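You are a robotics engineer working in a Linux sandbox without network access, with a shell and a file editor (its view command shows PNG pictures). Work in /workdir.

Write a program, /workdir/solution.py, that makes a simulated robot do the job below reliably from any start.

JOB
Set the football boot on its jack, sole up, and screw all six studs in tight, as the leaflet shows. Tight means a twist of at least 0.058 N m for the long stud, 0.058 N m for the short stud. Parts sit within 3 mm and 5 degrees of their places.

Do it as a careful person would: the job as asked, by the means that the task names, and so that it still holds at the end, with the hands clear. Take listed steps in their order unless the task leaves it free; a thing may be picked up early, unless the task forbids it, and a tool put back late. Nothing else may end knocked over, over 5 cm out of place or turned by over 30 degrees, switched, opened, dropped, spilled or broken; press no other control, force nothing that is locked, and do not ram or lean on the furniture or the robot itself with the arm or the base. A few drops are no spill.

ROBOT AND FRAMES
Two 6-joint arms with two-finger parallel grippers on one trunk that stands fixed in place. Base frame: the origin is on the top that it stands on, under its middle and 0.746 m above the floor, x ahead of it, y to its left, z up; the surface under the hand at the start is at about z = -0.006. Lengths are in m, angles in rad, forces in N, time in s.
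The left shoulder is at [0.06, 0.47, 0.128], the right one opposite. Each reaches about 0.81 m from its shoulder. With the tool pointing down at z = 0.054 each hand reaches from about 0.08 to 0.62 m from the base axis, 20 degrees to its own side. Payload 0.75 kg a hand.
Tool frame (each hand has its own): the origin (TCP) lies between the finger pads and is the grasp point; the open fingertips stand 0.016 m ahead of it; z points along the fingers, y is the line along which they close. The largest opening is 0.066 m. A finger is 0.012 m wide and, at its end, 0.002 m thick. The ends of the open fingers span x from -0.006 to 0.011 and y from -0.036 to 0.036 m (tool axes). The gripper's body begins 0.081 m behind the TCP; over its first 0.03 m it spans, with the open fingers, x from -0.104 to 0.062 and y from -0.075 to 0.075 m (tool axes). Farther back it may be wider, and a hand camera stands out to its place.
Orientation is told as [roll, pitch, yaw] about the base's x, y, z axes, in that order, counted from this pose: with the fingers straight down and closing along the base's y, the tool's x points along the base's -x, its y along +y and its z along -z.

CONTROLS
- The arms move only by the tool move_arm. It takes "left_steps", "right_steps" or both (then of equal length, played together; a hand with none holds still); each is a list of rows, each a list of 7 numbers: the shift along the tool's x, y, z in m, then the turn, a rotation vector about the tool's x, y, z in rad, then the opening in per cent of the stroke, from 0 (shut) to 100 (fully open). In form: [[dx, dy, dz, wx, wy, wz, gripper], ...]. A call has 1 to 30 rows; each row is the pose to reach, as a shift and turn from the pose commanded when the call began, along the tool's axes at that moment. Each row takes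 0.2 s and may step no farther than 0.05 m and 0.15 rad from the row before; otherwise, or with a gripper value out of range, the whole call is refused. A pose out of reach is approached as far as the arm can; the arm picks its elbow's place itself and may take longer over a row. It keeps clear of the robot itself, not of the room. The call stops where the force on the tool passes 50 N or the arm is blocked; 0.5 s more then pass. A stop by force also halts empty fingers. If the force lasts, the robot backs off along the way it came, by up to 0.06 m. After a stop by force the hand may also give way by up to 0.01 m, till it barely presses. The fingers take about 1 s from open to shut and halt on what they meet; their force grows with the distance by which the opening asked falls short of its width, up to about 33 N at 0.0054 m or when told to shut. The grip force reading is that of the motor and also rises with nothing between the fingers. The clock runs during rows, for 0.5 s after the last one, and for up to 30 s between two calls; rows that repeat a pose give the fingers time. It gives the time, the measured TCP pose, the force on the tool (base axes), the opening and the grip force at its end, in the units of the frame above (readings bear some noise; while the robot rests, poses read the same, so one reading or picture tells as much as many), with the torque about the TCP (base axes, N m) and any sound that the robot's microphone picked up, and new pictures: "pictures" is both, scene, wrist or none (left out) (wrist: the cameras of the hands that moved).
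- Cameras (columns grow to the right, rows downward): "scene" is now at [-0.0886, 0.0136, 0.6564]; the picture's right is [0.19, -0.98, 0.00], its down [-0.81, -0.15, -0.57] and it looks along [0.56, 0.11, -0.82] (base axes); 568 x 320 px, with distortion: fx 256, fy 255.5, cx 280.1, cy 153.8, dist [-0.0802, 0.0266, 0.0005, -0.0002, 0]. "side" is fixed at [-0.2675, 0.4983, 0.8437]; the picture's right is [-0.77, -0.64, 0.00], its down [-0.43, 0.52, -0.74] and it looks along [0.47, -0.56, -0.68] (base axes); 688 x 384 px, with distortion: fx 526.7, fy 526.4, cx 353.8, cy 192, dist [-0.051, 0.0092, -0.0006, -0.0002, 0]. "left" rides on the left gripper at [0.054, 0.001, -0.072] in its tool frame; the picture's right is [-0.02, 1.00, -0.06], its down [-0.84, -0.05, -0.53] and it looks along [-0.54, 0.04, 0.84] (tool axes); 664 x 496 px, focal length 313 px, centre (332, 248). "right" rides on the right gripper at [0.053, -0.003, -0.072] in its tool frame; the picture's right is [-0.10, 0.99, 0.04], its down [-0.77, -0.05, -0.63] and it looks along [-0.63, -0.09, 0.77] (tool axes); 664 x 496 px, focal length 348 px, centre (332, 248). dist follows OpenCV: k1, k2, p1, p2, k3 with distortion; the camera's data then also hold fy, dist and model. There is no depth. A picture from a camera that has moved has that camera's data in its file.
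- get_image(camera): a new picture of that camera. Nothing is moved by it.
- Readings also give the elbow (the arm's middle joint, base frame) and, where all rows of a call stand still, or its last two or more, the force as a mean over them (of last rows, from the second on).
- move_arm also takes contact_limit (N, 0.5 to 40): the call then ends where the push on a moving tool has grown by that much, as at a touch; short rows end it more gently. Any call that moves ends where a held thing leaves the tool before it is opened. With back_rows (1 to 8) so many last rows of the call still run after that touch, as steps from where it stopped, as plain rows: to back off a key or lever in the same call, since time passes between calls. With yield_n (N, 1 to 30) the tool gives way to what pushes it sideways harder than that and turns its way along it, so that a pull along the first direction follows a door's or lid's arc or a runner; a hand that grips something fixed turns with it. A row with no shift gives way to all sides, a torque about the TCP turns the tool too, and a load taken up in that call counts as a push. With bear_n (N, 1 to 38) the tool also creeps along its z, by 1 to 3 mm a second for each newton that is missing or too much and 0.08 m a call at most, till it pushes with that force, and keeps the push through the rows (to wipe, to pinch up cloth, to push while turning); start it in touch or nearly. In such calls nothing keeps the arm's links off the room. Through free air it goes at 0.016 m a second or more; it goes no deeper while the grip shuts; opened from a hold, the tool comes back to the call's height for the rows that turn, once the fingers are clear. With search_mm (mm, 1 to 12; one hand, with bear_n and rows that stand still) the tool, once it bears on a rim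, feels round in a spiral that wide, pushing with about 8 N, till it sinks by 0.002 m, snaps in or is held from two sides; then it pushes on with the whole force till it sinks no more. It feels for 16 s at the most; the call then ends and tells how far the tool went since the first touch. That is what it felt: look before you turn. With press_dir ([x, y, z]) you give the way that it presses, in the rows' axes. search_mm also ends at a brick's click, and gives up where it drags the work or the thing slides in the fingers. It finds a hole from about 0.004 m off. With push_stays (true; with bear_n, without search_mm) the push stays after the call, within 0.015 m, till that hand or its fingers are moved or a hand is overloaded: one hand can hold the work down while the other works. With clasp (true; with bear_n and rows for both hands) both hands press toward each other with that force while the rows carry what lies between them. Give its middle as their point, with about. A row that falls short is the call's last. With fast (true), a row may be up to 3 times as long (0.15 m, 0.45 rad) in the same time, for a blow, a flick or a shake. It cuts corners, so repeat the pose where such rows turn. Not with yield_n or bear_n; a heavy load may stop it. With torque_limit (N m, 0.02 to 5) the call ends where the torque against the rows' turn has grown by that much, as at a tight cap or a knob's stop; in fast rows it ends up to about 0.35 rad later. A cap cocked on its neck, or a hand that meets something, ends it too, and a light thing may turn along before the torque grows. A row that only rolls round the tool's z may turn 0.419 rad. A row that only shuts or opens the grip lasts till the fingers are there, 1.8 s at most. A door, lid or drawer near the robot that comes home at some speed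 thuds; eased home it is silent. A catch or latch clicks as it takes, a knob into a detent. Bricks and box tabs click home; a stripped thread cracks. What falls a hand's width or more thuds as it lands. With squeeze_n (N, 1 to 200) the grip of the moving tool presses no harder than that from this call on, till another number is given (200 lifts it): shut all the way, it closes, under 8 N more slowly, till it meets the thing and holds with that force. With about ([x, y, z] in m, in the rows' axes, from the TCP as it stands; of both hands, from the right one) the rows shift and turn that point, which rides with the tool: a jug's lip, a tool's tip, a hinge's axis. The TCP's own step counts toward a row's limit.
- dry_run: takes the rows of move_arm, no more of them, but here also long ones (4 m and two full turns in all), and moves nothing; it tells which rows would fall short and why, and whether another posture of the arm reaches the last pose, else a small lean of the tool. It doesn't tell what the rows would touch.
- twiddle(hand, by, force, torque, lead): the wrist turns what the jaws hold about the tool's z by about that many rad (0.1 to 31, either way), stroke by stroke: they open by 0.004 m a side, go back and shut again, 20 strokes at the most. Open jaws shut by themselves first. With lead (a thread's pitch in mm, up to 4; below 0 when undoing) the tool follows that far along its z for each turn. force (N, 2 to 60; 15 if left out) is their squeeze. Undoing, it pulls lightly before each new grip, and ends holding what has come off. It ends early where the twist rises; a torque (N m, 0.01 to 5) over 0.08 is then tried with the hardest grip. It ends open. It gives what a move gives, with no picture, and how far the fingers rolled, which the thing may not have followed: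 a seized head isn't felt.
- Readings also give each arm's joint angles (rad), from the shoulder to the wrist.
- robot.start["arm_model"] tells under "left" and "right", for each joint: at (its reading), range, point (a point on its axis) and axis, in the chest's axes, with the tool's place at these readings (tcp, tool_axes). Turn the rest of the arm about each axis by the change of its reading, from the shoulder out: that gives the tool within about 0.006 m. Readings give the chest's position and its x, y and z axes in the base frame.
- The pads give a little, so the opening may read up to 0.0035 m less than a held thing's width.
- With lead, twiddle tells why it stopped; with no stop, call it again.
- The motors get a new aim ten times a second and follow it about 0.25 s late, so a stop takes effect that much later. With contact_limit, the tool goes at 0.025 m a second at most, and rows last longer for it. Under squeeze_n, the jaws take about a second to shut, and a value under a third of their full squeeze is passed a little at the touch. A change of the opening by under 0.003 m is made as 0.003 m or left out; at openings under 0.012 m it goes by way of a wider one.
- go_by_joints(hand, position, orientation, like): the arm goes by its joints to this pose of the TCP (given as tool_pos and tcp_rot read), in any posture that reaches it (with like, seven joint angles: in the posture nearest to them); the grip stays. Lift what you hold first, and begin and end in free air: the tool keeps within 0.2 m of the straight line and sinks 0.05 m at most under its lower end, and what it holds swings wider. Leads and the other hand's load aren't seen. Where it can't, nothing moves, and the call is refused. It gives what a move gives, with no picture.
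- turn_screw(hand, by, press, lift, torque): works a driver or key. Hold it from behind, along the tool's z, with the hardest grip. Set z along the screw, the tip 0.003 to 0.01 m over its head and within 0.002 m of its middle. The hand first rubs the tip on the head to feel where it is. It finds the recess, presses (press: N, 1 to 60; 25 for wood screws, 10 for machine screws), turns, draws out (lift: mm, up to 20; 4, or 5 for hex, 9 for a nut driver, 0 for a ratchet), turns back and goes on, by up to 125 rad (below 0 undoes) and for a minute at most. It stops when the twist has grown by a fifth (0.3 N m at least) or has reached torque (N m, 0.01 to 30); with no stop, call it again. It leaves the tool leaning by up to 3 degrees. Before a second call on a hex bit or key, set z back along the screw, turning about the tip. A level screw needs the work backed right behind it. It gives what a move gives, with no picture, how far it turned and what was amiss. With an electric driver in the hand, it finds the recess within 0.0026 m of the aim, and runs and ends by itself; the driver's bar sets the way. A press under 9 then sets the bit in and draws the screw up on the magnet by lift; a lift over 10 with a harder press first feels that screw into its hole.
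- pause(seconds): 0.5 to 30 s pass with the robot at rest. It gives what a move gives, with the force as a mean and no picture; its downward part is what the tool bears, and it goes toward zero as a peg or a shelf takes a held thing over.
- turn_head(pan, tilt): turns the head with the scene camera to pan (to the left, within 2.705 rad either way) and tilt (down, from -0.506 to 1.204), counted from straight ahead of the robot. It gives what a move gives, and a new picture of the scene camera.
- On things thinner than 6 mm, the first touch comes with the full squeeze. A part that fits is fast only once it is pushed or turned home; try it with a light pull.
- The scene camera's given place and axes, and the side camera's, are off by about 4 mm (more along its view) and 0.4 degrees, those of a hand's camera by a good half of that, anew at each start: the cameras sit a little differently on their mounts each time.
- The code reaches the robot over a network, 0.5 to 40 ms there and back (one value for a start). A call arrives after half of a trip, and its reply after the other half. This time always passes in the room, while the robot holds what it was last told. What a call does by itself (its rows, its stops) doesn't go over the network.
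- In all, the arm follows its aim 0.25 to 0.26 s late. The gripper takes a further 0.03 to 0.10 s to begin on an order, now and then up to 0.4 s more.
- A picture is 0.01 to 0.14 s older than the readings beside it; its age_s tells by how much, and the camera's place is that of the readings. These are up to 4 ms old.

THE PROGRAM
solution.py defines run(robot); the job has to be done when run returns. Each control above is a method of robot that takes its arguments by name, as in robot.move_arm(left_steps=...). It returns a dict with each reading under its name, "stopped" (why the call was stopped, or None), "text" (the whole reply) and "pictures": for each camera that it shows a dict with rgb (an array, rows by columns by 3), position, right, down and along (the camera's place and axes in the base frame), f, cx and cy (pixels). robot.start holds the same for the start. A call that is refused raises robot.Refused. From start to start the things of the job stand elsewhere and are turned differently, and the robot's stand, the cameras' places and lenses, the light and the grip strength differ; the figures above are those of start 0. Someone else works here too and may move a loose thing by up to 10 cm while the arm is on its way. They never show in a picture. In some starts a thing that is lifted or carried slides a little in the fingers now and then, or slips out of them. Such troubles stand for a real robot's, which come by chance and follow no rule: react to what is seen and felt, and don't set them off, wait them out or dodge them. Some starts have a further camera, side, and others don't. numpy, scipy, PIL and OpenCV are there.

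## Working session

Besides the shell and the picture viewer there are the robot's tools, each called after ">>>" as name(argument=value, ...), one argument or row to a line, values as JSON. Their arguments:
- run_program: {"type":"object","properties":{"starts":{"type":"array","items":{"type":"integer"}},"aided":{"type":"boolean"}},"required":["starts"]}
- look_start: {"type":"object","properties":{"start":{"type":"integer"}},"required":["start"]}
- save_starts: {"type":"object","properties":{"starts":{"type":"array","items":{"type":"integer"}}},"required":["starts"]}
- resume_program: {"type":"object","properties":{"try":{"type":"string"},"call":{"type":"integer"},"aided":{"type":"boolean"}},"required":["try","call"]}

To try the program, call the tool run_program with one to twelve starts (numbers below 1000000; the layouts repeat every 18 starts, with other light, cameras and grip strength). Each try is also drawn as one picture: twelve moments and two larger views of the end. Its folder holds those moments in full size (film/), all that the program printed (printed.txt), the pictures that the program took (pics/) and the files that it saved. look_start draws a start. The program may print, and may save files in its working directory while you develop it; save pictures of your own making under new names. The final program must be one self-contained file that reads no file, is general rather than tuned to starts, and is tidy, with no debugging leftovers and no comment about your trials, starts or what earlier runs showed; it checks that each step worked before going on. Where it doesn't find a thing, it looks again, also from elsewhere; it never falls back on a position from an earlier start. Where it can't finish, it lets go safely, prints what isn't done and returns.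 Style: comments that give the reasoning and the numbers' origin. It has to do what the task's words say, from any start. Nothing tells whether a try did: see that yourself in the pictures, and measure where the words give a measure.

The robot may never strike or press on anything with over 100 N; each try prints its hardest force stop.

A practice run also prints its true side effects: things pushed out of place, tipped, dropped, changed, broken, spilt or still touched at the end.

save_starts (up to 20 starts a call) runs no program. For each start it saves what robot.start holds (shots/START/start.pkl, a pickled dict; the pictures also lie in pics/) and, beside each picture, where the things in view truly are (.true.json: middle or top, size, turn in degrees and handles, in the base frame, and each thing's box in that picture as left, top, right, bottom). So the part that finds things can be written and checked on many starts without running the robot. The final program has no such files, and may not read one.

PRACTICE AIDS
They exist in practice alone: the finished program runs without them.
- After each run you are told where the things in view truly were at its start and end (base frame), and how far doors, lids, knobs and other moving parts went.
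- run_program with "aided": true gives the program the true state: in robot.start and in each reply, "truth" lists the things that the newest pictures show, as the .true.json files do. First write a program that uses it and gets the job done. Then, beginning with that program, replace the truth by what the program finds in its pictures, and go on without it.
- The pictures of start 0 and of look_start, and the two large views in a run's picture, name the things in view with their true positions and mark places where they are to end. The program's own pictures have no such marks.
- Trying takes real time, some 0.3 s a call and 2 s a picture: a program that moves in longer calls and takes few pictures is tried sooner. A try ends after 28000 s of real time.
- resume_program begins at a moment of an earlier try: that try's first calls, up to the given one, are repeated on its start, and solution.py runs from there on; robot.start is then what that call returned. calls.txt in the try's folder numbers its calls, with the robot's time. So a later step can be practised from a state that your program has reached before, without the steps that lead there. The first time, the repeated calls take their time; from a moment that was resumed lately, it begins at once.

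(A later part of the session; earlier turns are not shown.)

```bash
cd /workdir && cat src/86_screw.py src/90_run.py
```

```text
# ------------------------------------------------------- screwing a stud in

TIGHT = 0.058               # N m, as the job asks
PITCH = 1.0                 # mm a turn
STROKE = 5 * math.pi / 3    # five flats, so that the fingers meet flats again after going back
SPINNING = 0.024            # the opening that clears the corners


def see_socket(shop, view, socket, more=()):
    """Follow the boot, which has some play on its jack; gives where the socket's mouth is."""
    hiding = Solids(shop.things(boot=False) + [stud.solid() for stud in more])
    boot, fit = track_sole(view, shop.boot, shop.bench.mm, hiding)
    note("socket", view.no, fit, (carry(boot, SOCKETS[socket] * shop.bench.mm) - carry(shop.boot, SOCKETS[socket] * shop.bench.mm)) * 1e3)
    if fit < 0.3:
        shop.seated = False
        raise Trouble("the sole is not to be seen where it should be")
    return boot, carry(boot, SOCKETS[socket] * shop.bench.mm)


def see_held_stud(stud, arm, view):
    """Follow a stud that slides or pivots midway between the fingers; gives its fit."""
    frame = view.tool @ arm.held
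    sight = axes_from(frame[:3, 3] - view.eye, view.tool[:3, 1])
    shifts = [[0.4 * MM], [1.3 * MM], [1.5 * MM]] * sight.T
    turns = np.array([0.15 * frame[:3, 2], 0.08 * view.tool[:3, 1]])

    def best_from(start, shifts, turns):
        return max((stud.refine(view, start @ pose(rot_z(spin)), shifts, turns)
                    for spin in (-0.26, 0, 0, 0.26, 0.52)), key=itemgetter(1))

    # A slide away from the camera shows only in its size, and a tilt hardly at all, as it is
    # seen nearly end on. So each has to earn its place.
    stud.frame, fit = best_from(frame, shifts[:2], turns[:1])
    slid, better = best_from(shift(4.5 * MM * sight[:, 2]) @ frame, shifts, turns[:1])
    note("in hand", view.no, fit, better, (slid - frame)[:3, 3] @ sight * 1e3, stud)
    if better > fit + 0.03 and (slid - frame)[:3, 3] @ sight[:, 2] > 2 * MM:
        stud.frame, fit = slid, better
    pivoted, better = stud.refine(view, stud.frame, shifts[:2], turns)
    if better > fit + 0.03:
        stud.frame, fit = pivoted, better
    note("  so", fit, better, (stud.frame - frame)[:3, 3] @ sight * 1e3, turn_of(inverse(frame) @ stud.frame))
    arm.hold(inverse(view.tool) @ stud.frame, stud.balls())
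    return fit


def see_mouth(shop, arm, socket):
    """The socket's mouth and the line of sight to it, while the held stud may rock the boot."""
    view, stud = shop.picture(arm), shop.in_hand
    see_held_stud(stud, arm, view)
    boot, middle = see_socket(shop, view, socket, [stud])[0], SOCKETS[socket] * stud.mm
    points, ways = seen_edges(view, boot, stud.mm, Solids(shop.things(boot=False) + [stud.solid()]))
    spread = [1.5 * MM] * 3 + [0.025] * 3
    mouth = max((close_in(view, start @ shift(middle), (points - middle, ways), np.zeros(6), spread)
                 for start in [boot, shop.boot] * 3), key=itemgetter(1))[0][:3, 3]
    return mouth, unit(mouth - view.eye)


def is_caught(shop, arm, socket):
    """Push the stud toward the toe, where pin and cradle hold the boot back. It is loose only
    if it gives way lightly and is seen to leave the socket behind.

    Only what shows across the line of sight counts, as depth is seen ten times less well.
    """
    stud, pressing, tool, way = shop.in_hand, arm.command, arm.tool, shop.boot[:3, 0]
    mouth, sight = see_mouth(shop, arm, socket)
    miss, before = mouth - carry(stud.frame, TIP * stud.mm * UP), mouth - stud.place
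    note("caught?", miss @ axes_from(sight, UP) * 1e3, miss * 1e3, sight, arm)
    # Sliding reads up to 12 N, friction included, and from 15 N on the heel is levered up.
    # Only a tip that looks off its socket is worth a harder push.
    limit = 12 + 2 * min(4, length(np.cross(miss, sight)) / MM)
    for push in np.arange(4, 9, 1.5) * MM:
        arm.line(shift(push * way + MM * UP) @ tool, 0.002, free=False)
        pushed, resisted = (arm.tool - tool)[:3] @ arm.held[:, 3] @ way, arm.force(way) > limit
        note("   push", push * 1e3, pushed * 1e3, (arm.tool - tool)[:3, 3] @ shop.boot[:3, :3] * 1e3, arm)
        if resisted or pushed > 5.5 * MM:
            break
    if resisted or pushed < 4.5 * MM or length(
            np.cross(see_mouth(shop, arm, socket)[0] - stud.place - before, sight)) < 3.5 * MM:
        arm.send([pressing] * 2)
        return True
    note("LOOSE", socket)
    if miss[2] < -2 * MM:
        # The tip was bearing on the boss, so it lies farther along the line of sight than thought.
        arm.hold(shift(sight @ tool[:3, :3] * miss[2] / sight[2]) @ arm.held, stud.balls())
    return False


def start_stud(shop, arm, socket):
    """Stand the held stud in a socket, turn it till the thread has caught it, and let go."""
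    stud, solids = shop.in_hand, Solids(shop.things())
    # The socket's lead-in takes a tip that is a millimetre or two off; later tries go round.
    for aside in np.vstack([np.zeros((2, 3)), ring(1.5 * MM, 0, 3)]):
        cost, spin = best_spin(shop, arm, socket, inverse(arm.held), solids)
        if cost == math.inf:        # the room that was planned is there to be used up
            cost, spin = best_spin(shop, arm, socket, inverse(arm.held), solids, 0.05)
        if cost == math.inf:
            break
        arm.travel(peeking(arm.placing(stud_in(shop, socket, spin))))
        view = shop.picture(arm)
        if see_held_stud(stud, arm, view) < 0.28:       # it fits by 0.33 to 0.5 where it belongs
            raise Trouble(f"the {stud.kind} stud sits badly in the fingers")
        shop.boot, mouth = see_socket(shop, view, socket, [stud])
        spin = min(spin + np.arange(-1, 1, 0.05), key=lambda spin: length(
            turn_of(inverse(stud.frame) @ stud_in(shop, socket, spin))))
        tool = shift(aside) @ arm.placing(stud_in(shop, socket, spin))
        tip = carry(arm.held, TIP * stud.mm * UP)
        arm.line(raised(tool, 0.016), 0.008)
        arm.line(raised(tool, 0.007), 0.003)
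        miss = arm.settle(raised(tool, 0.004), tip, 0.6 * MM, MM)
        # Straight down from the pose that was reached, so that no joint has to turn back. The
        # mouth's height is known to 2 mm; the soft arm turns the rest into a few newtons.
        down = raised(arm.tool, miss[2] - 0.009)
        turned = pose(rot_z(-CATCH), mouth) @ shift(-mouth) @ down
        caught = True       # in doubt, let go: a caught stud would lift the boot off its jack
        try:
            arm.line(down, 0.0015, free=False)
            note("down", miss * 1e3, (carry(arm.tool, tip) - mouth) * 1e3, arm)
            arm.through(straight(down, turned, 1, 0.04), free=False)
            caught = is_caught(shop, arm, socket)
        finally:
            if caught:
                stud.frame, stud.socket = stud_in(shop, socket, spin - CATCH), socket
                shop.studs.append(stud)
                shop.in_hand = None
                arm.grip(ASTRIDE)
                arm.line(raised(backed(arm.tool, 0.01), 0.02), 0.006)
        if caught:
            return
        # Straight up: turning back down here could let the thread take after all.
        arm.line(raised(arm.tool, HOVER), 0.006, free=False)
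    raise Trouble(f"the thread does not catch the {stud.kind} stud")


def at_roll(arm, tool, angle):
    """The same tool pose, but with the last joint at this angle."""
    return tool @ pose(rot_z(angle - joints_for(arm.side, tool)[5]))


def over(stud, height):
    """The tool along a standing stud with its fingertips at this height over the stud's middle."""
    return stud.frame @ pose(np.diag([1.0, -1, -1]), (height + 0.016) * UP)


def turning_arm(shop, stud):
    solids, balls = Solids(shop.furniture()), padded(hand_balls(SPINNING), 0.05)
    choice = cheapest((arm.effort([at_roll(arm, over(stud, height), angle) for height in (0, 0.02)
                                   for angle in np.linspace(-2.3, 2.3, 7)], solids, balls)
                       + length(arm.tool[:3, 3] - stud.place), arm) for arm in shop.arms)
    if choice is None:
        raise Trouble("neither hand has room to turn over a stud")
    choice[0].other.park()
    return choice[0]


def from_both_sides(shop, stud, arm):
    first = 0.6 if arm.q[5] > -1 else -2.4
    arm.travel(at_roll(arm, over(stud, DOME[stud.kind][1] * stud.mm + 0.008), first), OPEN)
    view = shop.picture(arm)
    arm.roll(-3 if first > 0 else 3)
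    return view, shop.picture(arm)


def see_standing_stud(shop, stud, views):
    """Measure the stud in two opposite views; gives the gap that is left under its flange."""
    boots, mouths = zip(*(see_socket(shop, view, stud.socket) for view in views))
    mouth = np.mean(mouths, 0)
    shop.boot = shift(mouth - mouths[1]) @ boots[1]
    for view, seen in zip(views, mouths):       # so that the cameras' errors cancel
        view.camera = shift(mouth - seen) @ view.camera
    insert = shop.boot @ shift(SOCKETS[stud.socket] * stud.mm)
    # An empty insert's rim fits by 0.8; with a stud over it, by 0.3 at the most.
    if find_shape(views[0], insert, outline(ring(INSERT * stud.mm), 0.6 * MM), 2)[1] > 0.55:
        shop.studs.remove(stud)
        raise Trouble(f"the {stud.kind} stud has fallen out of its socket")
    trials = []
    for spin, sunk in itertools.product(np.radians(np.arange(0, 60, 10)), np.arange(-1, 7, 1.5) * MM):
        frame = raised(stud_in(shop, stud.socket, spin), -sunk)
        trials.append((sum(stud.scorer(view, frame, MM)(frame[None])[0] for view in views), frame))
    fits = max(([stud.refine(view, frame, 0.6 * MM * LEVEL, 0.08 * UP[None]) for view in views]
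                for _, frame in sorted(trials, key=itemgetter(0))[-3:]),
               key=lambda pair: pair[0][1] + pair[1][1])
    stud.frame = pose(between(fits[0][0], fits[1][0], 0.5)[:3, :3],
                      crossing(views, [frame[:3, 3] for frame, _ in fits]))
    gap = stud.place[2] + FOOT * stud.mm - mouth[2]
    note("standing", views[0].no, fits[0][1], fits[1][1], (stud.place - mouth) * 1e3, "gap", gap * 1e3, turn_of(inverse(fits[0][0]) @ fits[1][0])[2], stud)
    # Orange fits by 0.6 in each view; silver mirrors the white sole and may reach only half that.
    if fits[0][1] + fits[1][1] < (0.75 if stud.kind == "short" else 0.43):
        shop.lose(stud)
        raise Trouble(f"the {stud.kind} stud does not stand in its socket")
    return gap


def check_hold(arm):
    # The hexagon reads 13 to 16.5 mm between the pads, the boss under it 17.4 and more.
    if arm.reply["stopped"] or not 0.012 < arm.width < 0.0172:
        raise Trouble("the fingers have no hold on the standing stud")


def regrip(arm, tool, squeeze):
    """Open, roll back by whole flats, make good the arm's drift and shut again."""
    if not arm.opening:
        arm.grip(SPINNING)
        arm.roll(-math.floor((arm.q[5] + STROKE / 2 + 0.1) / (math.pi / 3)) * math.pi / 3)
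    miss = arm.settle(at_roll(arm, tool, arm.q[5]), 0.012 * UP, 1.2 * MM, MM, 3)
    arm.grip(0, squeeze)
    note("regrip", miss * 1e3, (arm.tool - tool)[:3, 3] * 1e3, arm)
    check_hold(arm)


def turn_stud(stud, arm, by):
    """Turn it on by this angle; gives the twist that is read at the end."""
    stud.turns += by / (2 * math.pi)
    arm.roll(by)
    check_hold(arm)
    return arm.twist()


def run_down(stud, arm, tool, goal):
    """Spin a stud in by whole strokes, with a light grip, till it has made so many turns."""
    while stud.turns < goal - 0.1:
        regrip(arm, tool, 10)
        turn_stud(stud, arm, min(2 * math.pi * (goal - stud.turns), STROKE / 2 - arm.q[5]))


def pull_tight(stud, arm, tool):
    """Turn in small steps till the stud has stopped and holds the twist that is asked.

    The twist counts from that of the free steps, which is the joint's friction. Fingertips that
    rub on the boss add up to 0.18 N m more. But only a stud that has stopped prises the fingers
    apart, which takes 0.14 N m at the least: 20 N on corners that are 7 mm off line.
    """
    for _ in range(6):
        regrip(arm, tool, 20)
        narrowest, stiff = arm.width, False
        while arm.q[5] < STROKE / 2 - 0.2:
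            friction = np.median(arm.free_twists)
            # Half a radian past the stop, the fingers would walk off the hexagon.
            twist = turn_stud(stud, arm, 0.06 if stiff else 0.2) - friction
            note("  step", int(stiff), "%.1f %.2f" % (arm.width * 1e3, arm.twist()))
            narrowest = min(narrowest, arm.width)
            needed = TIGHT if arm.width > narrowest + 0.45 * MM else TIGHT + 0.18
            if twist > needed:
                # One reading is good to 0.025 N m only.
                twist = np.mean([turn_stud(stud, arm, 0.01) for _ in range(3)]) - friction
                note("  readings", twist, needed, friction, stud.turns)
                if twist > needed + 0.03:
                    return
            stiff = twist > 0.08 or needed == TIGHT
            arm.free_twists += [] if stiff else [twist + friction]
    raise Trouble(f"a {stud.kind} stud turns without getting tight")


def tighten(shop, stud):
    arm = turning_arm(shop, stud)
    gap = see_standing_stud(shop, stud, from_both_sides(shop, stud, arm))
    # The fingertips stay 3 mm over the boss, and the hexagon sinks between them.
    tool = over(stud, FOOT * stud.mm - gap + 3 * MM)
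    roll = (joints_for(arm.side, tool)[5] + STROKE / 2) % (math.pi / 3) - STROKE / 2
    tool = at_roll(arm, tool, roll)
    arm.opening = SPINNING
    arm.roll(roll - arm.q[5])
    arm.settle(raised(tool, gap + 0.02), 0.012 * UP, along=4 * MM)
    arm.line(raised(tool, 0.002), 0.005)
    # Whole strokes must end short of the seat. The gap may read a millimetre too wide, but all
    # studs of a set take the same number of turns, to within a third of one.
    usual = min((other.turns - 0.5 for other in shop.studs if other.tight), default=math.inf)
    try:
        run_down(stud, arm, tool, min(usual, stud.turns + gap / stud.mm / PITCH
                                      - (0.6 if usual < math.inf else 1.5)))
        pull_tight(stud, arm, tool)
    finally:
        arm.grip(ASTRIDE)
        arm.line(raised(arm.tool, HOVER), 0.006)
    gap = see_standing_stud(shop, stud, from_both_sides(shop, stud, arm))
    if gap > 1.6 * MM and stud.turns < usual:
        raise Trouble(f"a {stud.kind} stud binds {gap / MM:.1f} mm above its seat")
    stud.tight = True
    note("TIGHT", stud.kind, stud.socket, stud.turns)


def fetch_stud(shop, kind):
    """Stand one more stud of this kind in its socket, or at least bring one nearer to that."""
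    loose = [stud for stud in shop.studs if stud.kind == kind and stud.socket is None]
    empty = [socket for socket, wanted in enumerate(KINDS)
             if wanted == kind and all(stud.socket != socket for stud in shop.studs)]
    plan = cheapest(plan for stud in loose if count_near(stud.place, shop.misses) % 4 < 2
                    for plan in direct_plans(shop, stud, empty))
    if plan:
        stud, arm, grip, socket = plan
        note("plan", arm.side, socket, "slant", math.degrees(math.acos(-grip[2, 2])))
        pick_stud(shop, stud, arm, grip)
        start_stud(shop, arm, socket)
    elif not any(move_stud(shop, stud) for stud in loose):
        for stud in loose:      # what seems out of all reach may have been seen wrongly
            shop.lose(stud)
        find_missing(shop)


def fit_stud(shop, kind):
    """Get one more stud of this kind in tight, going on from wherever it is."""
    if not shop.seated:
        mount_boot(shop)
    for _ in range(4):          # enough to find one, move it, start it and tighten it
        for stud in shop.studs:
            if stud.socket is not None and not stud.tight:
                checkpoint(shop, "started")
                return tighten(shop, stud)
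        fetch_stud(shop, kind)
    raise Trouble(f"no {kind} stud lies within reach")


# ------------------------------------------------------------------ the job

def clear_jack(shop):
    """Lay out the studs that the boot would cover, or that lie awkwardly."""
    find_missing(shop)
    settled = []
    for _ in range(20):
        stud = next((stud for stud in shop.studs if stud not in settled), None)
        if stud is None:
            break
        if is_handy(shop, stud) or not move_stud(shop, stud):
            settled.append(stud)


def take_stock(shop):
    """After a mishap: fingers that meet have lost their load; a stud still held is laid down."""
    for arm in shop.arms:
        if not arm.opening and arm.grip(0) < 0.003:
            arm.grip(ASTRIDE)
            shop.in_hand = None
        if shop.in_hand and arm.held is not None:
            lay_down(shop, arm)


def keep_trying(shop, step, *arguments, tries=8):
    for count in range(tries):
        shop.setbacks = count
        try:
            take_stock(shop)
            return step(shop, *arguments)
        except (Trouble, shop.robot.Refused) as trouble:
            note("TROUBLE", trouble)
            reason = trouble
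    raise Trouble(reason)


def work(shop):
    if not shop.seated:
        keep_trying(shop, clear_jack)
        checkpoint(shop, "cleared")
        keep_trying(shop, mount_boot)
    for kind in KINDS[sum(stud.tight for stud in shop.studs):]:
        checkpoint(shop, "next stud")
        keep_trying(shop, fit_stud, kind)
    keep_trying(shop, mount_boot)       # a last look that the work has not shifted it


def withdraw(shop, arm):
    """Set down on the table what the hand may still hold, and take it out of the way."""
    if arm.held is not None:
        solids, balls = Solids(shop.things()), np.vstack([hand_balls(OPEN), arm.load])
        height = shop.bench.table + np.max(balls[:, 2] + balls[:, 3]) + MM
        rows = grid(np.arange(0.1, 0.45, 0.04), np.arange(-0.5, 0.5, 0.04), range(6)).reshape(-1, 3)
        choice = cheapest((length(tool - arm.tool) + arm.effort([tool, raised(tool, 0.05)], solids, balls),
                           tool) for tool in flat_poses(rows, height) @ pose(rot_y(math.pi)))
        if choice is None:
            raise Trouble("there is no free place on the table")
        arm.travel(raised(choice[0], 0.05))
        arm.line(choice[0], 0.005, free=False)
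        arm.grip(OPEN)
        arm.line(raised(arm.tool, 0.08))
    arm.park()


def run(robot):
    shop = Workshop(robot)
    try:
        survey(shop, keep_trying(shop, Workshop.get_bearings, tries=3))
        checkpoint(shop, "surveyed")
        work(shop)
        print("Done: the boot sits on its jack and all six studs are tight.")
    except Trouble as trouble:
        print(f"Not done, because {trouble}: the boot is {'' if shop.seated else 'not '}on its jack, "
              f"and {len(KINDS) - sum(stud.tight for stud in shop.studs)} studs are not tight.")
    shop.in_hand = None     # it need no longer be laid where it is easy to fetch
    for arm in sorted(shop.arms, key=lambda arm: arm.held is not None):
        try:
            keep_trying(shop, withdraw, arm, tries=3)
        except Trouble as trouble:
            print(f"The {arm.side} hand is not clear, because {trouble}.")
```

```bash
cd /workdir && cat src/70_workshop.py src/80_mount.py
```

```text
# -------------------------------------------------------------- the workshop

class Workshop:
    """The robot, all that it knows of the things before it, and its ways of looking."""

    def __init__(self, robot):
        self.robot = robot
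        self.left, self.right = self.arms = [Arm(robot, side, self.obstacles)
                                             for side in ("left", "right")]
        self.left.other, self.right.other = self.right, self.left
        self.brackets = {arm: View(robot.start["pictures"][arm.side], arm).bracket
                         for arm in self.arms}
        self.bench = Bench(self.arms)
        self.boot = None        # the boot's pose while it rests somewhere
        self.seated = False     # whether it was last seen sitting on its jack
        self.studs = []         # those that lie or stand at a known place
        self.in_hand = None     # the stud that is being carried
        self.leads = []         # where a stud was last seen before it got away
        self.blanks = []        # where one was looked for in vain
        self.misses = []        # where the fingers tried for one and did not lift it
        self.setbacks = 0       # failed tries at the present step

    def nearest_arm(self, place):
        """The arm to look or work at a place with; the other one makes way."""
        arm = min(self.arms, key=lambda arm: length(place - SHOULDER[arm.side])
                  + 0.3 * length(place - arm.tool[:3, 3]))
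        arm.other.park()
        return arm

    def lose(self, stud):
        """This stud is no longer known to be where it was."""
        self.studs.remove(stud)
        self.leads.append(stud.place.copy())

    def furniture(self):
        boot = [] if self.boot is None else boot_solids(self.boot, self.bench.mm)
        return self.bench.solids() + boot

    def things(self, but=None, boot=True):
        return ((self.furniture() if boot else self.bench.solids())
                + [stud.solid() for stud in self.studs if stud is not but])

    def obstacles(self, arm):
        return self.things() + arm.other.solids(arm.other.q)

    def picture(self, arm):
        return View(self.robot.get_image(camera=arm.side)["pictures"][arm.side], arm)

    def overview(self, pan=0.0, tilt=0.98):
        return View(self.robot.turn_head(pan=pan, tilt=tilt)["pictures"]["scene"])

    def viewpoints(self, arm, target, distances, slant, count=500, toward=-UP):
        """Reachable tool poses, with their joints, from which the camera has the target a
        little beyond its fingertips, looking at most `slant` off the given direction."""
        eye = self.brackets[arm][:3, 3]
        sight = axes_from([0.005, 0, 0.02] - eye, [1, 0, 0])
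        middle = axes_from(toward, [1, 0.1, 0.1])
        found = []
        for _ in range(count):
            side, spin = RANDOM.uniform(-math.pi, math.pi, 2)
            looking = middle @ rot_z(side) @ rot_y(slant * RANDOM.uniform() ** 0.7) @ rot_z(spin)
            tool = pose(looking @ sight.T, target - RANDOM.uniform(*distances) * looking[:, 2])
            tool = tool @ shift(-eye)
            q = joints_for(arm.side, tool)
            if in_range(q):
                found.append((tool, q))
        return found

    def in_sight(self, arm, tool, points, solids):
        """Which points the hand's camera would see from this tool pose, fingers open."""
        camera = tool @ self.brackets[arm]
        x, y, z = carry(inverse(camera), points).T
        # Above the fingertips the whole width is free, below them only the gap.
        framed = (np.abs(y) < 0.58 * z) & (np.abs(x) < np.where(y < -0.25 * z, 0.8, 0.25) * z)
        return framed & ~solids.hide(camera[:3, 3], points)

    def look_at(self, arm, points, distances, slant=0.7, toward=-UP):
        """A picture of these points from a clear viewpoint: near, square on and easy to reach."""
        solids, balls = arm.surroundings(OPEN)
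        hiding, target = Solids(self.furniture()), points.mean(0)

        def cost(choice):
            tool, q = choice
            sight = target - carry(tool, self.brackets[arm][:3, 3])
            return (10 * (1 - self.in_sight(arm, tool, points, hiding).mean()) + 20 * length(sight)
                    + 2 * angle_between(sight, toward) + 0.5 * length(q - arm.q) + awkwardness(q))

        for tool, q in sorted(self.viewpoints(arm, target, distances, slant, 1500, toward), key=cost):
            if arm.clearance(q, solids, balls) > arm.margin:
                arm.travel(tool, OPEN)
                return self.picture(arm)
        raise Trouble(f"the {arm.side} hand has nowhere to look from")

    def calibrate(self, arm, wanted=6):
        """Look at holes and bolts from very different postures and solve for the arm's errors."""
        bench, taken, views = self.bench, [], []
        for attempt in range(wanted + 6):
            marks = bench.landmarks(bench.numbers) + MM * UP
            solids, balls = arm.surroundings(OPEN)

            def worth(choice):
                tool, q = choice
                seen = self.in_sight(arm, tool, marks, solids)
                novelty = min((length((q - other) * [2, 2, 1.5, 1, 1, 0.5]) for other in taken),
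                              default=-length(q - arm.q))
                return 3 * seen[:6].all() + 0.2 * seen.sum() + novelty - awkwardness(q)

            choices = [choice for part in (0.15, 0.35, 0.5) for choice in self.viewpoints(
                arm, between(bench.rack, bench.jack, part)[:3, 3], (0.2, 0.4), 0.85)]
            # Till it is calibrated, the hand may be 15 mm and 8 degrees from where it is read.
            tool, q = next((choice for choice in sorted(choices, key=worth, reverse=True)
                            if arm.clearance(choice[1], solids, balls) > arm.margin + 0.015),
                           (None, None))
            if tool is None:
                continue
            arm.travel(tool, OPEN)
            taken.append(q)
            view = self.picture(arm)
            if bench.note_holes(view, 0.2 if len(views) < 2 else 0.08):
                bench.solve()
                holes = bench.sightings[view]
                bench.note_landmarks(view, 12, solids)
                bench.sightings[view] = holes | bench.sightings[view]
                bench.solve()
                views.append(view)
            if len(views) == wanted:
                arm.margin = 0.015
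                return views
        raise Trouble(f"the {arm.side} hand's camera does not make out the rack's holes")

    def get_bearings(self):
        """Find jack, rack and leaflet and calibrate both arms; gives the pictures taken."""
        for arm in self.arms:
            arm.park()
            arm.forget_errors()
        self.bench = Bench(self.arms)
        for pan, tilt in ((0, 0.98), (-0.3, 0.9), (0.3, 1.05)):
            overview = self.overview(pan, tilt)
            if self.bench.find_roughly(overview) and self.bench.find_leaflet(overview):
                break
        if self.bench.numbers is None:
            raise Trouble("jack and rack are not to be seen")
        self.boot = find_boot([overview], self.bench)[0]
        views = []
        for arm in (self.right, self.left):
            arm.other.park()
            views += self.calibrate(arm)
        for reach in (6, 2):
            for view in views:
                self.bench.note_landmarks(view, reach, Solids(self.furniture()))
            miss = self.bench.solve(6)
        if miss > 0.8:
            raise Trouble("the arms' calibration does not agree with the pictures")
        return views + [overview]


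# ------------------------------------------------------- mounting the boot
# No wrist can turn the boot right over above the table. So one hand lifts it by its last and
# holds it sideways, and the other takes it by the waist from the sole's side and sets it down.

def seat_pose(bench):
    return bench.jack @ pose(np.diag([1.0, -1, -1]), np.r_[PIN[:2], SEAT + LAST_TOP] * bench.mm)


def boot_grips(x, z, depth, tilts, mm):
    """Tool poses in the boot's frame that close across it, with the fingertips `depth` beyond
    the point x, z; each comes with its lean from the square grip."""
    return [(abs(math.sin(tilt)), pose(rot_y(tilt) @ rot_z(flip), np.array([x, 0, z]) * mm)
             @ shift((depth * mm - 0.016) * UP)) for tilt in tilts for flip in (0, math.pi)]


def last_grips(mm):
    return boot_grips(22, LAST_TOP - 2, 12, math.pi + np.array([0, -0.25, 0.25]), mm)


def waist_grips(mm):
    """As near the boot's balance point as its width allows, so that it does not pivot."""
    return boot_grips(32, 5, 16, np.arange(-0.75, 0.1, 0.15), mm)


def instep_grips(mm):
    """From sole to instep, as near the boot's middle as the opening allows."""
    return [(abs(lean), pose(axes_from(side * rot_z(lean)[:, 1], [way, 0, 0]), np.array([72, 3, 27]) * mm)
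             @ shift((10 * mm - 0.016) * UP))
            for side, way, lean in itertools.product((1, -1), (1, -1), np.linspace(-0.6, 0.6, 7))]


def backed(tool, by):
    return tool @ shift(-by * UP)


def locate_boot(shop):
    """Look at the boot from above; gives the picture."""
    bench = shop.bench
    for _ in range(3):
        if shop.boot is None:
            for arm in shop.arms:
                arm.park()
            shop.boot = find_boot([shop.overview()], bench)[0]
        arm = shop.nearest_arm(shop.boot[:3, 3])
        ends = np.array([(-45, 0, 70), (0, 0, 85), (140, 0, 35), (90, 45, 35), (90, -35, 35)])
        view = shop.look_at(arm, carry(shop.boot, ends * bench.mm), (0.27, 0.36), 0.4)
        expected = shop.boot
        shop.boot, fit = find_boot([view], bench)
        note("boot", fit, length((shop.boot - expected)[:3, 3]), shop.boot[2, :3])
        if fit < 0.7:
            shop.boot = None
        elif length((shop.boot - expected)[:3, 3]) < 0.03:
            return view
    raise Trouble("the boot is not to be seen")


def grasp_boot(shop, view, arms, grips, width):
    """Lift the boot, just seen in this picture, by the easiest of these grips; gives the arm."""
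    solids, balls = Solids(shop.things(boot=False)), padded(hand_balls(OPEN), 0.1)
    choice = cheapest((lean + arm.effort([shop.boot @ grip, backed(shop.boot @ grip, 0.06),
                                          raised(shop.boot @ grip, 0.06)], solids, balls), arm, grip)
                      for lean, grip in grips for arm in arms)
    if choice is None:
        raise Trouble("the boot lies where the fingers cannot get round it")
    arm, grip = choice
    arm.other.park()
    arm.travel(backed(shop.boot @ grip, 0.06), OPEN)
    expected = shop.boot @ grip
    shop.boot, fit = find_boot([view, shop.picture(arm)], shop.bench)
    note("boot close", fit, (shop.boot @ grip - expected)[:3, 3] * 1e3, shop.boot[2, :3])
    if fit < 0.65 or length((shop.boot @ grip - expected)[:3, 3]) > 0.012:
        raise Trouble("the boot is no longer where it was seen")
    arm.settle(backed(shop.boot @ grip, 0.045), within=2 * MM, along=5 * MM)
    arm.line(shop.boot @ grip, 0.01)
    arm.settle(shop.boot @ grip, within=2 * MM)
    if abs(arm.grip(0) - width) > 0.007:
        arm.grip(OPEN)
        arm.line(backed(arm.tool, 0.06))
        raise Trouble("the fingers did not close on the boot")
    note("grasped", arm)
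    arm.hold(inverse(arm.tool) @ shop.boot, boot_balls(shop.bench.mm))
    shop.boot = None
    arm.line(raised(arm.tool, 0.05), 0.008)
    return arm


def stand_boot_up(shop, arm):
    """Set a boot that is held by its instep down on the far edge of its sole, 27 degrees short
    of upright: the hand then clears the table, and the boot rights itself from up to 40."""
    bench, mm = shop.bench, shop.bench.mm
    solids, hand = Solids(shop.things()), hand_balls(OPEN) + [0, 0, 0, 2 * MM]
    side = np.sign(arm.held[2, 1])
    edge = np.array([72, 3 + 34 * side, 0]) * mm
    tipped = pose(turn([-0.47 * side, 0, 0]), edge + 3 * MM * UP) @ shift(-edge)
    around = (SOLE + 22 * unit(SOLE - [45, 0, 2]) + 4 * UP) * mm
    choices = []
    for boot in flat_poses(RANDOM.uniform([0.1, -0.15, 0], [0.45, 0.45, 7], (3000, 3)), bench.table):
        tool = arm.placing(boot @ tipped)
        cost = arm.effort([tool, raised(tool, 0.04), backed(tool, 0.06)], solids, hand)
        if cost < math.inf and solids.distance(carry(boot, np.linspace(around, 0.006 * UP, 8))).min() > 0:
            cost += min(shop.left.effort([boot @ grip], solids, hand) for _, grip in last_grips(mm)[:2])
            choices.append((cost + length(tool - arm.tool) / 3, boot, tool))
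    choice = cheapest(choices)
    if choice is None:
        raise Trouble("there is no free place to stand the boot")
    boot, tool = choice
    arm.travel(raised(tool, 0.04))
    arm.line(tool, 0.005, free=False)
    arm.grip(OPEN)
    shop.boot = boot
    arm.line(backed(tool, 0.06), 0.005)


def lift_boot(shop):
    """Get the boot into one of the hands, however it rests."""
    view, mm = locate_boot(shop), shop.bench.mm
    if abs(shop.boot[2, 2]) < 0.7:
        stand_boot_up(shop, grasp_boot(shop, view, shop.arms, instep_grips(mm), 54 * mm))
        view = locate_boot(shop)
    if shop.boot[2, 2] < -0.7:
        take_boot(shop, shop.boot)
    else:
        grasp_boot(shop, view, [shop.left], last_grips(mm), 26 * mm)


def seating_grip(shop):
    """The squarest grip on the waist with which the right hand reaches the jack."""
    seat, solids = seat_pose(shop.bench), Solids(shop.bench.solids())
    choice = cheapest((3 * lean + shop.right.effort(
        [seat @ grip, raised(seat @ grip, 0.05), backed(seat @ grip, 0.06)], solids,
        padded(hand_balls(OPEN), 0.05)), grip) for lean, grip in waist_grips(shop.bench.mm))
    if choice is None:
        raise Trouble("the jack is out of reach")
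    return choice[0]


def meeting_place(shop, take):
    """A pose for the boot, on its side and as low as can be, that suits both arms."""
    giver, taker = shop.arms
    solids, hand = Solids(shop.things()), hand_balls(OPEN) + [0, 0, 0, 0.025]
    laden = np.vstack([hand, giver.load + [0, 0, 0, 0.03]])
    choices = []
    for _ in range(4000):
        way = rot_z(RANDOM.uniform(0, math.pi))[:, 0]
        boot = pose(axes_from(way, np.cross(RANDOM.choice([-1, 1]) * UP, way)),
                    RANDOM.uniform([0.1, -0.1, 0.1], [0.35, 0.25, 0.3]))
        tool = giver.placing(boot)
        cost = 8 * boot[2, 3] + taker.effort([boot @ take, backed(boot @ take, 0.08)], solids, hand)
        if cost < math.inf:
            choices.append((cost + giver.effort([tool, backed(tool, 0.05)], solids, laden), boot))
    choice = cheapest(choices)
    if choice is None:
        raise Trouble("the hands have no room to pass the boot")
    return choice[0]


def take_boot(shop, boot):
    """Grip the boot, which is at this pose, by its waist with the right hand."""
    arm, mm, take = shop.right, shop.bench.mm, seating_grip(shop)
    if shop.left.held is None:
        shop.left.park()
    arm.travel(backed(boot @ take, 0.06), OPEN)
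    expected = boot
    boot, fit = track_sole(shop.picture(arm), boot, mm, None)
    note("nearer", fit, (inverse(expected) @ boot)[:3, 3] * 1e3)
    if fit < 0.25:
        raise Trouble("the sole is no longer where it was seen")
    arm.settle(backed(boot @ take, 0.045), within=1.5 * MM, along=5 * MM)
    arm.line(boot @ take, 0.01)
    arm.settle(boot @ take, within=2 * MM, along=3 * MM)
    if not 0.046 < arm.grip(0) < 0.06:
        arm.grip(OPEN)
        arm.line(backed(arm.tool, 0.06))
        raise Trouble("the fingers did not close on the boot's waist")
    arm.hold(inverse(arm.tool) @ boot, boot_balls(mm))
    shop.boot = None


def pass_boot(shop):
    (giver, taker), mm = shop.arms, shop.bench.mm
    giver.travel(giver.placing(meeting_place(shop, seating_grip(shop))))
    expected = giver.tool @ giver.held
    view = shop.look_at(taker, carry(expected, SOCKETS * mm), (0.16, 0.24), 0.7, expected[:3, 2])
    boot = find_sole(view, expected, mm, 0.03)
    if boot is None:
        raise Trouble("the sole of the lifted boot is not to be seen")
    note("passing", (inverse(expected) @ boot)[:3, 3] * 1e3, turn_of(inverse(expected) @ boot))
    giver.hold(inverse(giver.tool) @ boot, boot_balls(mm))
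    take_boot(shop, boot)
    giver.grip(OPEN)
    giver.line(backed(giver.tool, 0.05))


def see_held_boot(shop, arm):
    """Follow the boot in the fingers; gives where the last's hole is in the tool frame."""
    held, fit = fit_held_sole(shop.picture(arm), arm.held, shop.bench.mm)
    note("held", fit, (held @ inverse(arm.held))[:3, 3] * 1e3, turn_of(held @ inverse(arm.held)))
    if fit > 0.2:       # half of the sole is out of the picture, so a good fit is 0.3 to 0.4
        arm.hold(held, boot_balls(shop.bench.mm))
    return carry(arm.held, LAST_TOP * shop.bench.mm * UP)


def over_pin(shop, slope, offset):
    """The tool pose that has the boot's toe down by `slope` and its hole `offset` mm from the
    pin's top, along the jack's axes."""
    bench = shop.bench
    hole = bench.jack @ pose(rot_y(slope) @ np.diag([1.0, -1, -1]), PIN * bench.mm + np.array(offset) * MM)
    return shop.right.placing(hole @ shift(-LAST_TOP * bench.mm * UP))


def feel_along(shop, goal):
    """Weave to this pose under a light push; gives the hole's offset, as for over_pin."""
    arm, jack = shop.right, shop.bench.jack
    arm.press_along([shift(aside * MM * jack[:3, 1]) @ between(arm.tool, goal, part)
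                     for part, aside in zip(np.linspace(0, 1, 16), [2.5, 0, -2.5, 0] * 4)], 5)
    off = (carry(inverse(jack) @ arm.tool, see_held_boot(shop, arm)) - PIN * shop.bench.mm) / MM
    note("searched", off, "slope", -(arm.tool @ arm.held)[2, 0], arm)
    return off


def seat_boot(shop):
    """Get the last's hole onto the pin, which is too close a fit to be hit by sight.

    The last is drawn back over the pin with the boot sloping by 0.14 rad, which just keeps its
    toe off the cradle. The pin's rim dips into the hole and holds it. Levelled and eased to and
    fro, the boot then slides down.
    """
    arm = shop.right
    shop.left.park()
    see_held_boot(shop, arm)
    arm.travel(over_pin(shop, 0.14, [0, 0, 40]))
    for aside in (0, 0, 3, -3):
        see_held_boot(shop, arm)
        arm.line(over_pin(shop, 0.14, [4, aside, 10]), 0.006)
        hole = see_held_boot(shop, arm)
        arm.settle(over_pin(shop, 0.14, [4, aside, 4]), hole)
        off = feel_along(shop, over_pin(shop, 0.14, [-7, aside, 4]))
        for ahead in (4, -5, 5, -6):
            if length(off[:2]) < 6 and off[2] > -8:         # half the pin's length
                off = feel_along(shop, over_pin(shop, 0.01, off + [ahead, 0, 0]))
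        if length(off[:2]) < 10 and off[2] < -8:
            shop.boot = seat_pose(shop.bench)
            arm.grip(OPEN)
            arm.line(backed(arm.tool, 0.06), 0.01)
            return
        arm.line(raised(arm.tool, 0.035), 0.006)
    raise Trouble("the boot does not go onto the pin")


def check_seat(shop):
    """Look for the sole over the jack; gives the boot's pose if it is there, seated or not."""
    mm, seat = shop.bench.mm, seat_pose(shop.bench)
    arm = shop.nearest_arm(seat[:3, 3])
    view = shop.look_at(arm, carry(seat, (SOCKETS - UP) * mm), (0.17, 0.25), 0.5)
    hiding = Solids(shop.things(boot=False))
    # Studs hide the sockets, which alone tell a tilt; the outline then has to fit a level sole.
    boot, fit = max((track_sole(view, guess, mm, hiding)
                     for guess in (seat, find_sole(view, seat, mm, 0.03)) if guess is not None),
                    key=itemgetter(1))
    off = inverse(seat) @ boot
    note("seated", view.no, fit, off[:3, 3] * 1e3, turn_of(off))
    # Anywhere but down on the pin, the boot is off by far more than the camera errs.
    shop.seated = fit > 0.35 and length(off[:3, 3]) < 0.006 and length(turn_of(off)) < 0.07
    return boot if fit > 0.35 else None


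def mount_boot(shop):
    """Go on from wherever the boot is: on the table, in either hand or askew on the jack."""
    for arm in shop.arms:
        if arm.held is not None and abs(arm.held[1, 2]) > 0.7:      # by the instep
            stand_boot_up(shop, arm)
    if shop.left.held is None and shop.right.held is None:
        on_table = shop.boot is not None and shop.boot[2, 2] > -0.7
        boot = None if on_table else check_seat(shop)
        if boot is None:
            shop.boot = shop.boot if on_table else None
            lift_boot(shop)
        else:
            shop.boot = boot
            if shop.seated:
                return
            take_boot(shop, boot)
    if shop.right.held is None:
        pass_boot(shop)
    seat_boot(shop)
    boot = check_seat(shop)
    if not shop.seated:
        raise Trouble("the boot does not sit on its jack")
    shop.boot = pose(axes_from(-UP, boot[:3, 0]), boot[:3, 3])
```

```bash
cd /workdir && cat dev/l.sh dev/tr.sh; ls runs | tail -14; dev/l.sh 039_start107 118 128 200; echo ......; dev/l.sh 039_start107 704 720 220
```

```text
#!/bin/bash
# l.sh run from to [width]
awk -v a=$2 -v b=$3 '$1>=a && $1<=b' /workdir/runs/$1/log.txt | sed 's/^ *\([0-9]*\) *[0-9]* /\1 /; s/ \+/ /g; s/ sag.*//; s/! move_arm//; s/the right tool went since the first touch/went/' | grep -v " step \| regrip " | cut -c1-${4:-150}
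grep -E "TROUBLE|Traceback|Error" /workdir/runs/$1_*/log.txt | sed 's/.*_start//; s/.log.txt//' | cut -c1-120
grep -c LOOSE /workdir/runs/$1_*/log.txt | cut -d: -f2 | tr "\n" " "; echo
grep -c searched /workdir/runs/$1_*/log.txt | sed 's/.*_start//; s/.log.txt//' | tr '\n' ' '
038_start96
038_start99
039_start102
039_start103
039_start104
039_start105
039_start107
039_start108
039_start109
039_start111
039_start112
039_start115
039_start116
039_start118
123 held 0.398 [ 0.4 -0.02 -0.33] [0. 0.01 0. ]
124  ['stopped in row 15 (right hand): the arm was blocked; the commanded pose is now the measured one'] ('right', [0.2675, 0.1552, 0.0906], [1.011, 0.838, 0.0, 1.19, 1.524, 0.902, 1.649])
124 TROUBLE the right arm was stopped in row 15 (right hand): the arm was blocked; the commanded pose is now the measured one
126 held 0.421 [-0.3 0.05 0.13] [-0. -0. -0.]
......
710 socket 70 0.667 [ 0.13 -0.7 0.11]
710 socket 71 0.756 [-0.17 0.96 0.01]
710 standing 70 0.404 0.462 [-0.06 0.01 6.43] gap 0.982 0.024 est y96 t0 | truth ('long ', [0.242, 0.081, 0.111], -53.0, 1)
710 TIGHT long 4 6.597
710 checkpoint 710 next stud
710 plan right 5 slant 47.000
713 pick 72 right long 1.083 [ 0.06 -0.38 0.25] 1.139 est y-179 t89 | truth ('long ', [0.127, -0.245, 0.001], -179.0, 90)
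715  ['stopped in row 3 (right hand): the force on the tool passed its limit at 60 N (the readings are from after the'] ('right', [0.1163, -0.2418, 0.0219], [1.909, 0.066, 0.0, 2.519, -0.853, 1.03, 2.564])
715 TROUBLE the right arm was stopped in row 3 (right hand): the force on the tool passed its limit at 60 N (the readings are from after the stop); the commanded pose is now the measured one
718 inspect 73 long 0.904 [ 129.26 -246.7 0.29] est y-178 t89 | truth ('long ', [0.127, -0.245, 0.001], -179.0, 90) 0.257
718 plan right 5 slant 47.000
```

```bash
cd /workdir && cat dev/dbg.py; sed -n '120,127p;711,717p' runs/039_start107/calls.txt | cut -c1-420; cat dev/off.py
```

```text
# ---- development only
import pickle, time, traceback, sys
np.set_printoptions(precision=2,suppress=True,linewidth=200)
_LOG=open('log.txt','w'); _T0=time.time(); _PICS=[]; _N=[0]; TRUTH=[None]
def say(*a): print('%4d %4.0f'%(_N[0],time.time()-_T0),*a,file=_LOG,flush=True)
class Spy:
    def __init__(s,r): s.r=r; s.start=r.start; s.Refused=r.Refused; TRUTH[0]=r.start.get('truth')
    def __getattr__(s,n):
        def f(**k):
            r=getattr(s.r,n)(**k); _N[0]+=1
            if r.get('truth'): TRUTH[0]=r['truth']
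            ex=[l for l in r['text'].split('\n') if not l.startswith(('left_','right_','chest','head','time','truth','taken','pictures','scene','left:','right:','stops so far')) and 'joints allow' not in l]
            if ex and n!='get_image': say('   !',n,[e[:110] for e in ex],*[(h,r[h+'_tool_pos'],r[h+'_joint angles']) for h in ('left','right') if h+'_steps' in k and 'bear_n' not in k])
            return r
        return f
_vi=View.__init__
def _vinit(s,picture,arm=None):
    _vi(s,picture,arm); s.no=len(_PICS); cv2.imwrite('v%03d.png'%s.no,s.rgb[...,::-1])
    _PICS.append(dict(pic={k:v for k,v in picture.items() if k!='rgb'},side=arm and arm.side,reply=arm and {k:v for k,v in arm.reply.items() if k not in('pictures','truth')},errors=arm and arm.errors.copy(),truth=TRUTH[0],call=_N[0],boot=_W[0].__dict__.get('boot') if _W else None,held=arm and arm.held,studs=[dict(x.__dict__) for x in _W[0].__dict__.get('studs',[])] if _W else []))
View.__init__=_vinit
def near(p,name=''):
    if not TRUTH[0]: return None
    t=min([t for t in TRUTH[0] if name in t['name']] or TRUTH[0],key=lambda t:length(np.array(t['centre'])-p)); return t['name'][:5],t['centre'],t['yaw'],t['tilt']
def dump(w,name='state.pkl'):
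    pickle.dump(dict(pics=_PICS,errors=[a.errors for a in w.arms],numbers=w.bench.numbers,guess=w.bench.guess,leaflet=w.bench.leaflet,boot=w.boot,brackets=[w.brackets[a] for a in w.arms],
        sight={v.no:s for v,s in w.bench.sightings.items()},offs=[w.bench.camera_offsets[a] for a in w.arms],studs=[dict(s.__dict__) for s in w.studs]),open(name,'wb'))
import copy,io,shutil,os
class _P(pickle.Pickler):
    def persistent_id(s,o):
        if isinstance(o,Spy): return 'robot'
        if isinstance(o,type) and o.__name__ in globals() and globals()[o.__name__] is o and o.__module__==View.__module__: return 'class '+o.__name__
def save(w,tag=''):
    """checkpoint of the whole Workshop, to resume from this call"""
    keep=w.bench.sightings; w.bench.sightings={}
    with open('cp%d.pkl'%_N[0],'wb') as f: _P(f).dump(w)
    w.bench.sightings=keep; say('checkpoint',_N[0],tag); dump(w)
def restore(robot,run,call):
    spy=Spy(robot)
    class U(pickle.Unpickler):
        def persistent_load(s,i): return spy if i=='robot' else globals()[i[6:]]
    w=U(open('/workdir/runs/%s/cp%d.pkl'%(run,call),'rb')).load(); _N[0]=call; _W.append(w)
    for a in w.arms:
        old=a.q_read; a.read(robot.start); say('restored',a.side,(a.q_read-old)*1e3)
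    return w
def told(a): r=a.reply; s=a.side; return 'w%.1f g%.0f F%s T%s %s'%(a.width*1e3,r[s+'_grip_force'],np.round(r[s+'_wrist_force'],1),np.round(r[s+'_wrist_torque'],2),r['stopped'] or '')
def tboot():
    t=[t for t in TRUTH[0] or [] if 'boot' in t['name']]; return t and (t[0]['centre'],t[0]['yaw'],t[0]['tilt'])
def _fmt(a):
    if isinstance(a,(float,np.floating)): return '%.3f'%a
    if isinstance(a,Stud): return 'est y%d t%d | truth %s'%(np.degrees(heading(a.frame[:3,2] if a.frame[2,2]<.95 else a.frame[:3,0])),np.degrees(math.acos(np.clip(a.frame[2,2],-1,1))),near(a.place))
    if isinstance(a,Arm): return told(a)+' sag'+str(np.round(a.sag*1e3))
    return a
def note(*a):
    say(*map(_fmt,a))
    if _PICS: _PICS[-1].setdefault('note',[]).append([dict(x.__dict__) if isinstance(x,Stud) else x for x in a if not isinstance(x,(Arm,Exception))])
def checkpoint(w,tag): save(w,tag)
_W=[]; _wi=Workshop.__init__
def _winit(s,r): _W.append(s); _wi(s,r)
Workshop.__init__=_winit
_run=run
def run(robot):
    try: _run(Spy(robot))
    except Exception: say(traceback.format_exc()); print(traceback.format_exc()[-300:])
    dump(_W[0])
120 289.8 s move_arm
121 291.3 s move_arm
122 295.6 s move_arm
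123 295.7 s get_image
124 301.8 s move_arm
125 302.7 s move_arm
126 302.8 s get_image
127 312.0 s move_arm
711 1149.7 s move_arm
712 1154.7 s move_arm
713 1154.7 s get_image
714 1157.7 s move_arm
715 1158.9 s move_arm
716 1165.2 s move_arm
717 1166.1 s move_arm
# offline: rebuild a Workshop and its views from a run directory
import sys,pickle,os; sys.path.insert(0,'/workdir')
from sol import *
import sol
np.set_printoptions(precision=2,suppress=True,linewidth=200)
class FakeRobot:
    def __init__(s,start): s.start=start
def load(run,name='state.pkl'):
    d='/workdir/runs/'+run; S=pickle.load(open(d+'/'+name,'rb'))
    w=Workshop(FakeRobot(pickle.load(open('/workdir/shots/0/start.pkl','rb'))))
    for a,e,b,o in zip(w.arms,S['errors'],S['brackets'],S['offs']): a.errors=e; w.brackets[a]=b; w.bench.camera_offsets[a]=o
    w.bench.numbers,w.bench.guess,w.bench.leaflet,w.boot=S['numbers'],S['guess'],S['leaflet'],S['boot']
    V=[]
    for k,p in enumerate(S['pics']):
        arm=p['side'] and getattr(w,p['side'])
        if arm: arm.read(p['reply'])
        f=d+'/v%03d.png'%k
        v=View(dict(p['pic'],rgb=cv2.imread(f)[...,::-1]),arm); v.no=k; v.truth=p['truth']; v.call=p['call']; v.note=p.get('note') or []; v.boot=p.get('boot'); v.held=p.get('held'); v.studs=p.get('studs'); V.append(v)
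    w.bench.sightings={V[k]:s for k,s in S['sight'].items() if k<len(V)}
    return w,V,S
def ortho(v,o,ex,ey,xr,yr,s=4,grid=10,gamma=0.65):
    xs=np.arange(xr[0],xr[1],1/s); ys=np.arange(yr[1],yr[0],-1/s); gx,gy=np.meshgrid(xs,ys)
    P=np.asarray(o)+gx[...,None]*np.asarray(ex)/1e3+gy[...,None]*np.asarray(ey)/1e3; uv=v.project(P).astype(np.float32)-.5
    im=cv2.remap(v.rgb[...,::-1].copy(),uv[...,0],uv[...,1],cv2.INTER_CUBIC); im=(255*(im/255.)**gamma).astype(np.uint8)
    for x in range(int(np.ceil(xr[0]/grid))*grid,xr[1],grid):
        for y in range(int(np.ceil(yr[0]/grid))*grid,yr[1],grid): cv2.drawMarker(im,(int((x-xr[0])*s),int((yr[1]-y)*s)),(0,255,255) if x and y else (0,0,255),0,3)
        if x%(2*grid)==0: cv2.putText(im,str(x),(int((x-xr[0])*s)-8,10),0,0.35,(255,255,255))
    for y in range(int(np.ceil(yr[0]/grid))*grid,yr[1],grid): cv2.putText(im,str(y),(0,int((yr[1]-y)*s)+3),0,0.35,(255,255,255))
    return im
def tile(ims,cols,out='/workdir/dev/v.png'):
    if os.path.exists(out): os.remove(out)
    h=max(i.shape[0] for i in ims); w=max(i.shape[1] for i in ims); M=np.zeros(((len(ims)+cols-1)//cols*h,cols*w,3),np.uint8)
    for k,i in enumerate(ims): M[k//cols*h:k//cols*h+i.shape[0],k%cols*w:k%cols*w+i.shape[1]]=i
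    cv2.imwrite(out,M)
def crop(v,p,half=None,size=240,pts=(),label='',gamma=0.7):
    c=v.project(p); half=half or max(12,0.02*v.pixels_per_m(p)); s=size/2/half
    g=(np.arange(size)+.5)/s-half; uv=(np.stack(np.meshgrid(g,g),-1)+c-.5).astype(np.float32)
    im=cv2.remap(v.rgb[...,::-1].copy(),uv,None,cv2.INTER_CUBIC); im=(255*(im/255.)**gamma).astype(np.uint8)
    for P,col in zip(pts,((255,0,255),(0,255,255),(255,255,0))):
        for u in (v.project(P).reshape(-1,2)-c+half)*s:
            if np.abs(u).max()<5000: cv2.circle(im,(int(u[0]),int(u[1])),0 if len(P)>30 else 2,col,-1)
    cv2.putText(im,'%s %s'%(v.no,label),(2,11),0,0.4,(0,255,255)); return im
def note(*a): pass
sol.note=note
if os.path.exists('/workdir/dev/v.png'): os.remove('/workdir/dev/v.png')
def cp(run,call):
    class U(pickle.Unpickler):
        def persistent_load(s,i): return None if i=='robot' else getattr(sol,i[6:])
    return U(open('/workdir/runs/%s/cp%d.pkl'%(run,call),'rb')).load()
def put(arm,tool):
    q=joints_for(arm.side,tool); arm.q_read=q-Arm.joint_error(q-arm.errors[:6],arm.errors)
def studs_of(S): 
    out=[]
    for d in S:
        s=Stud(d['kind'],d['frame'],d['mm']); s.__dict__.update(d); out.append(s)
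    return out
```

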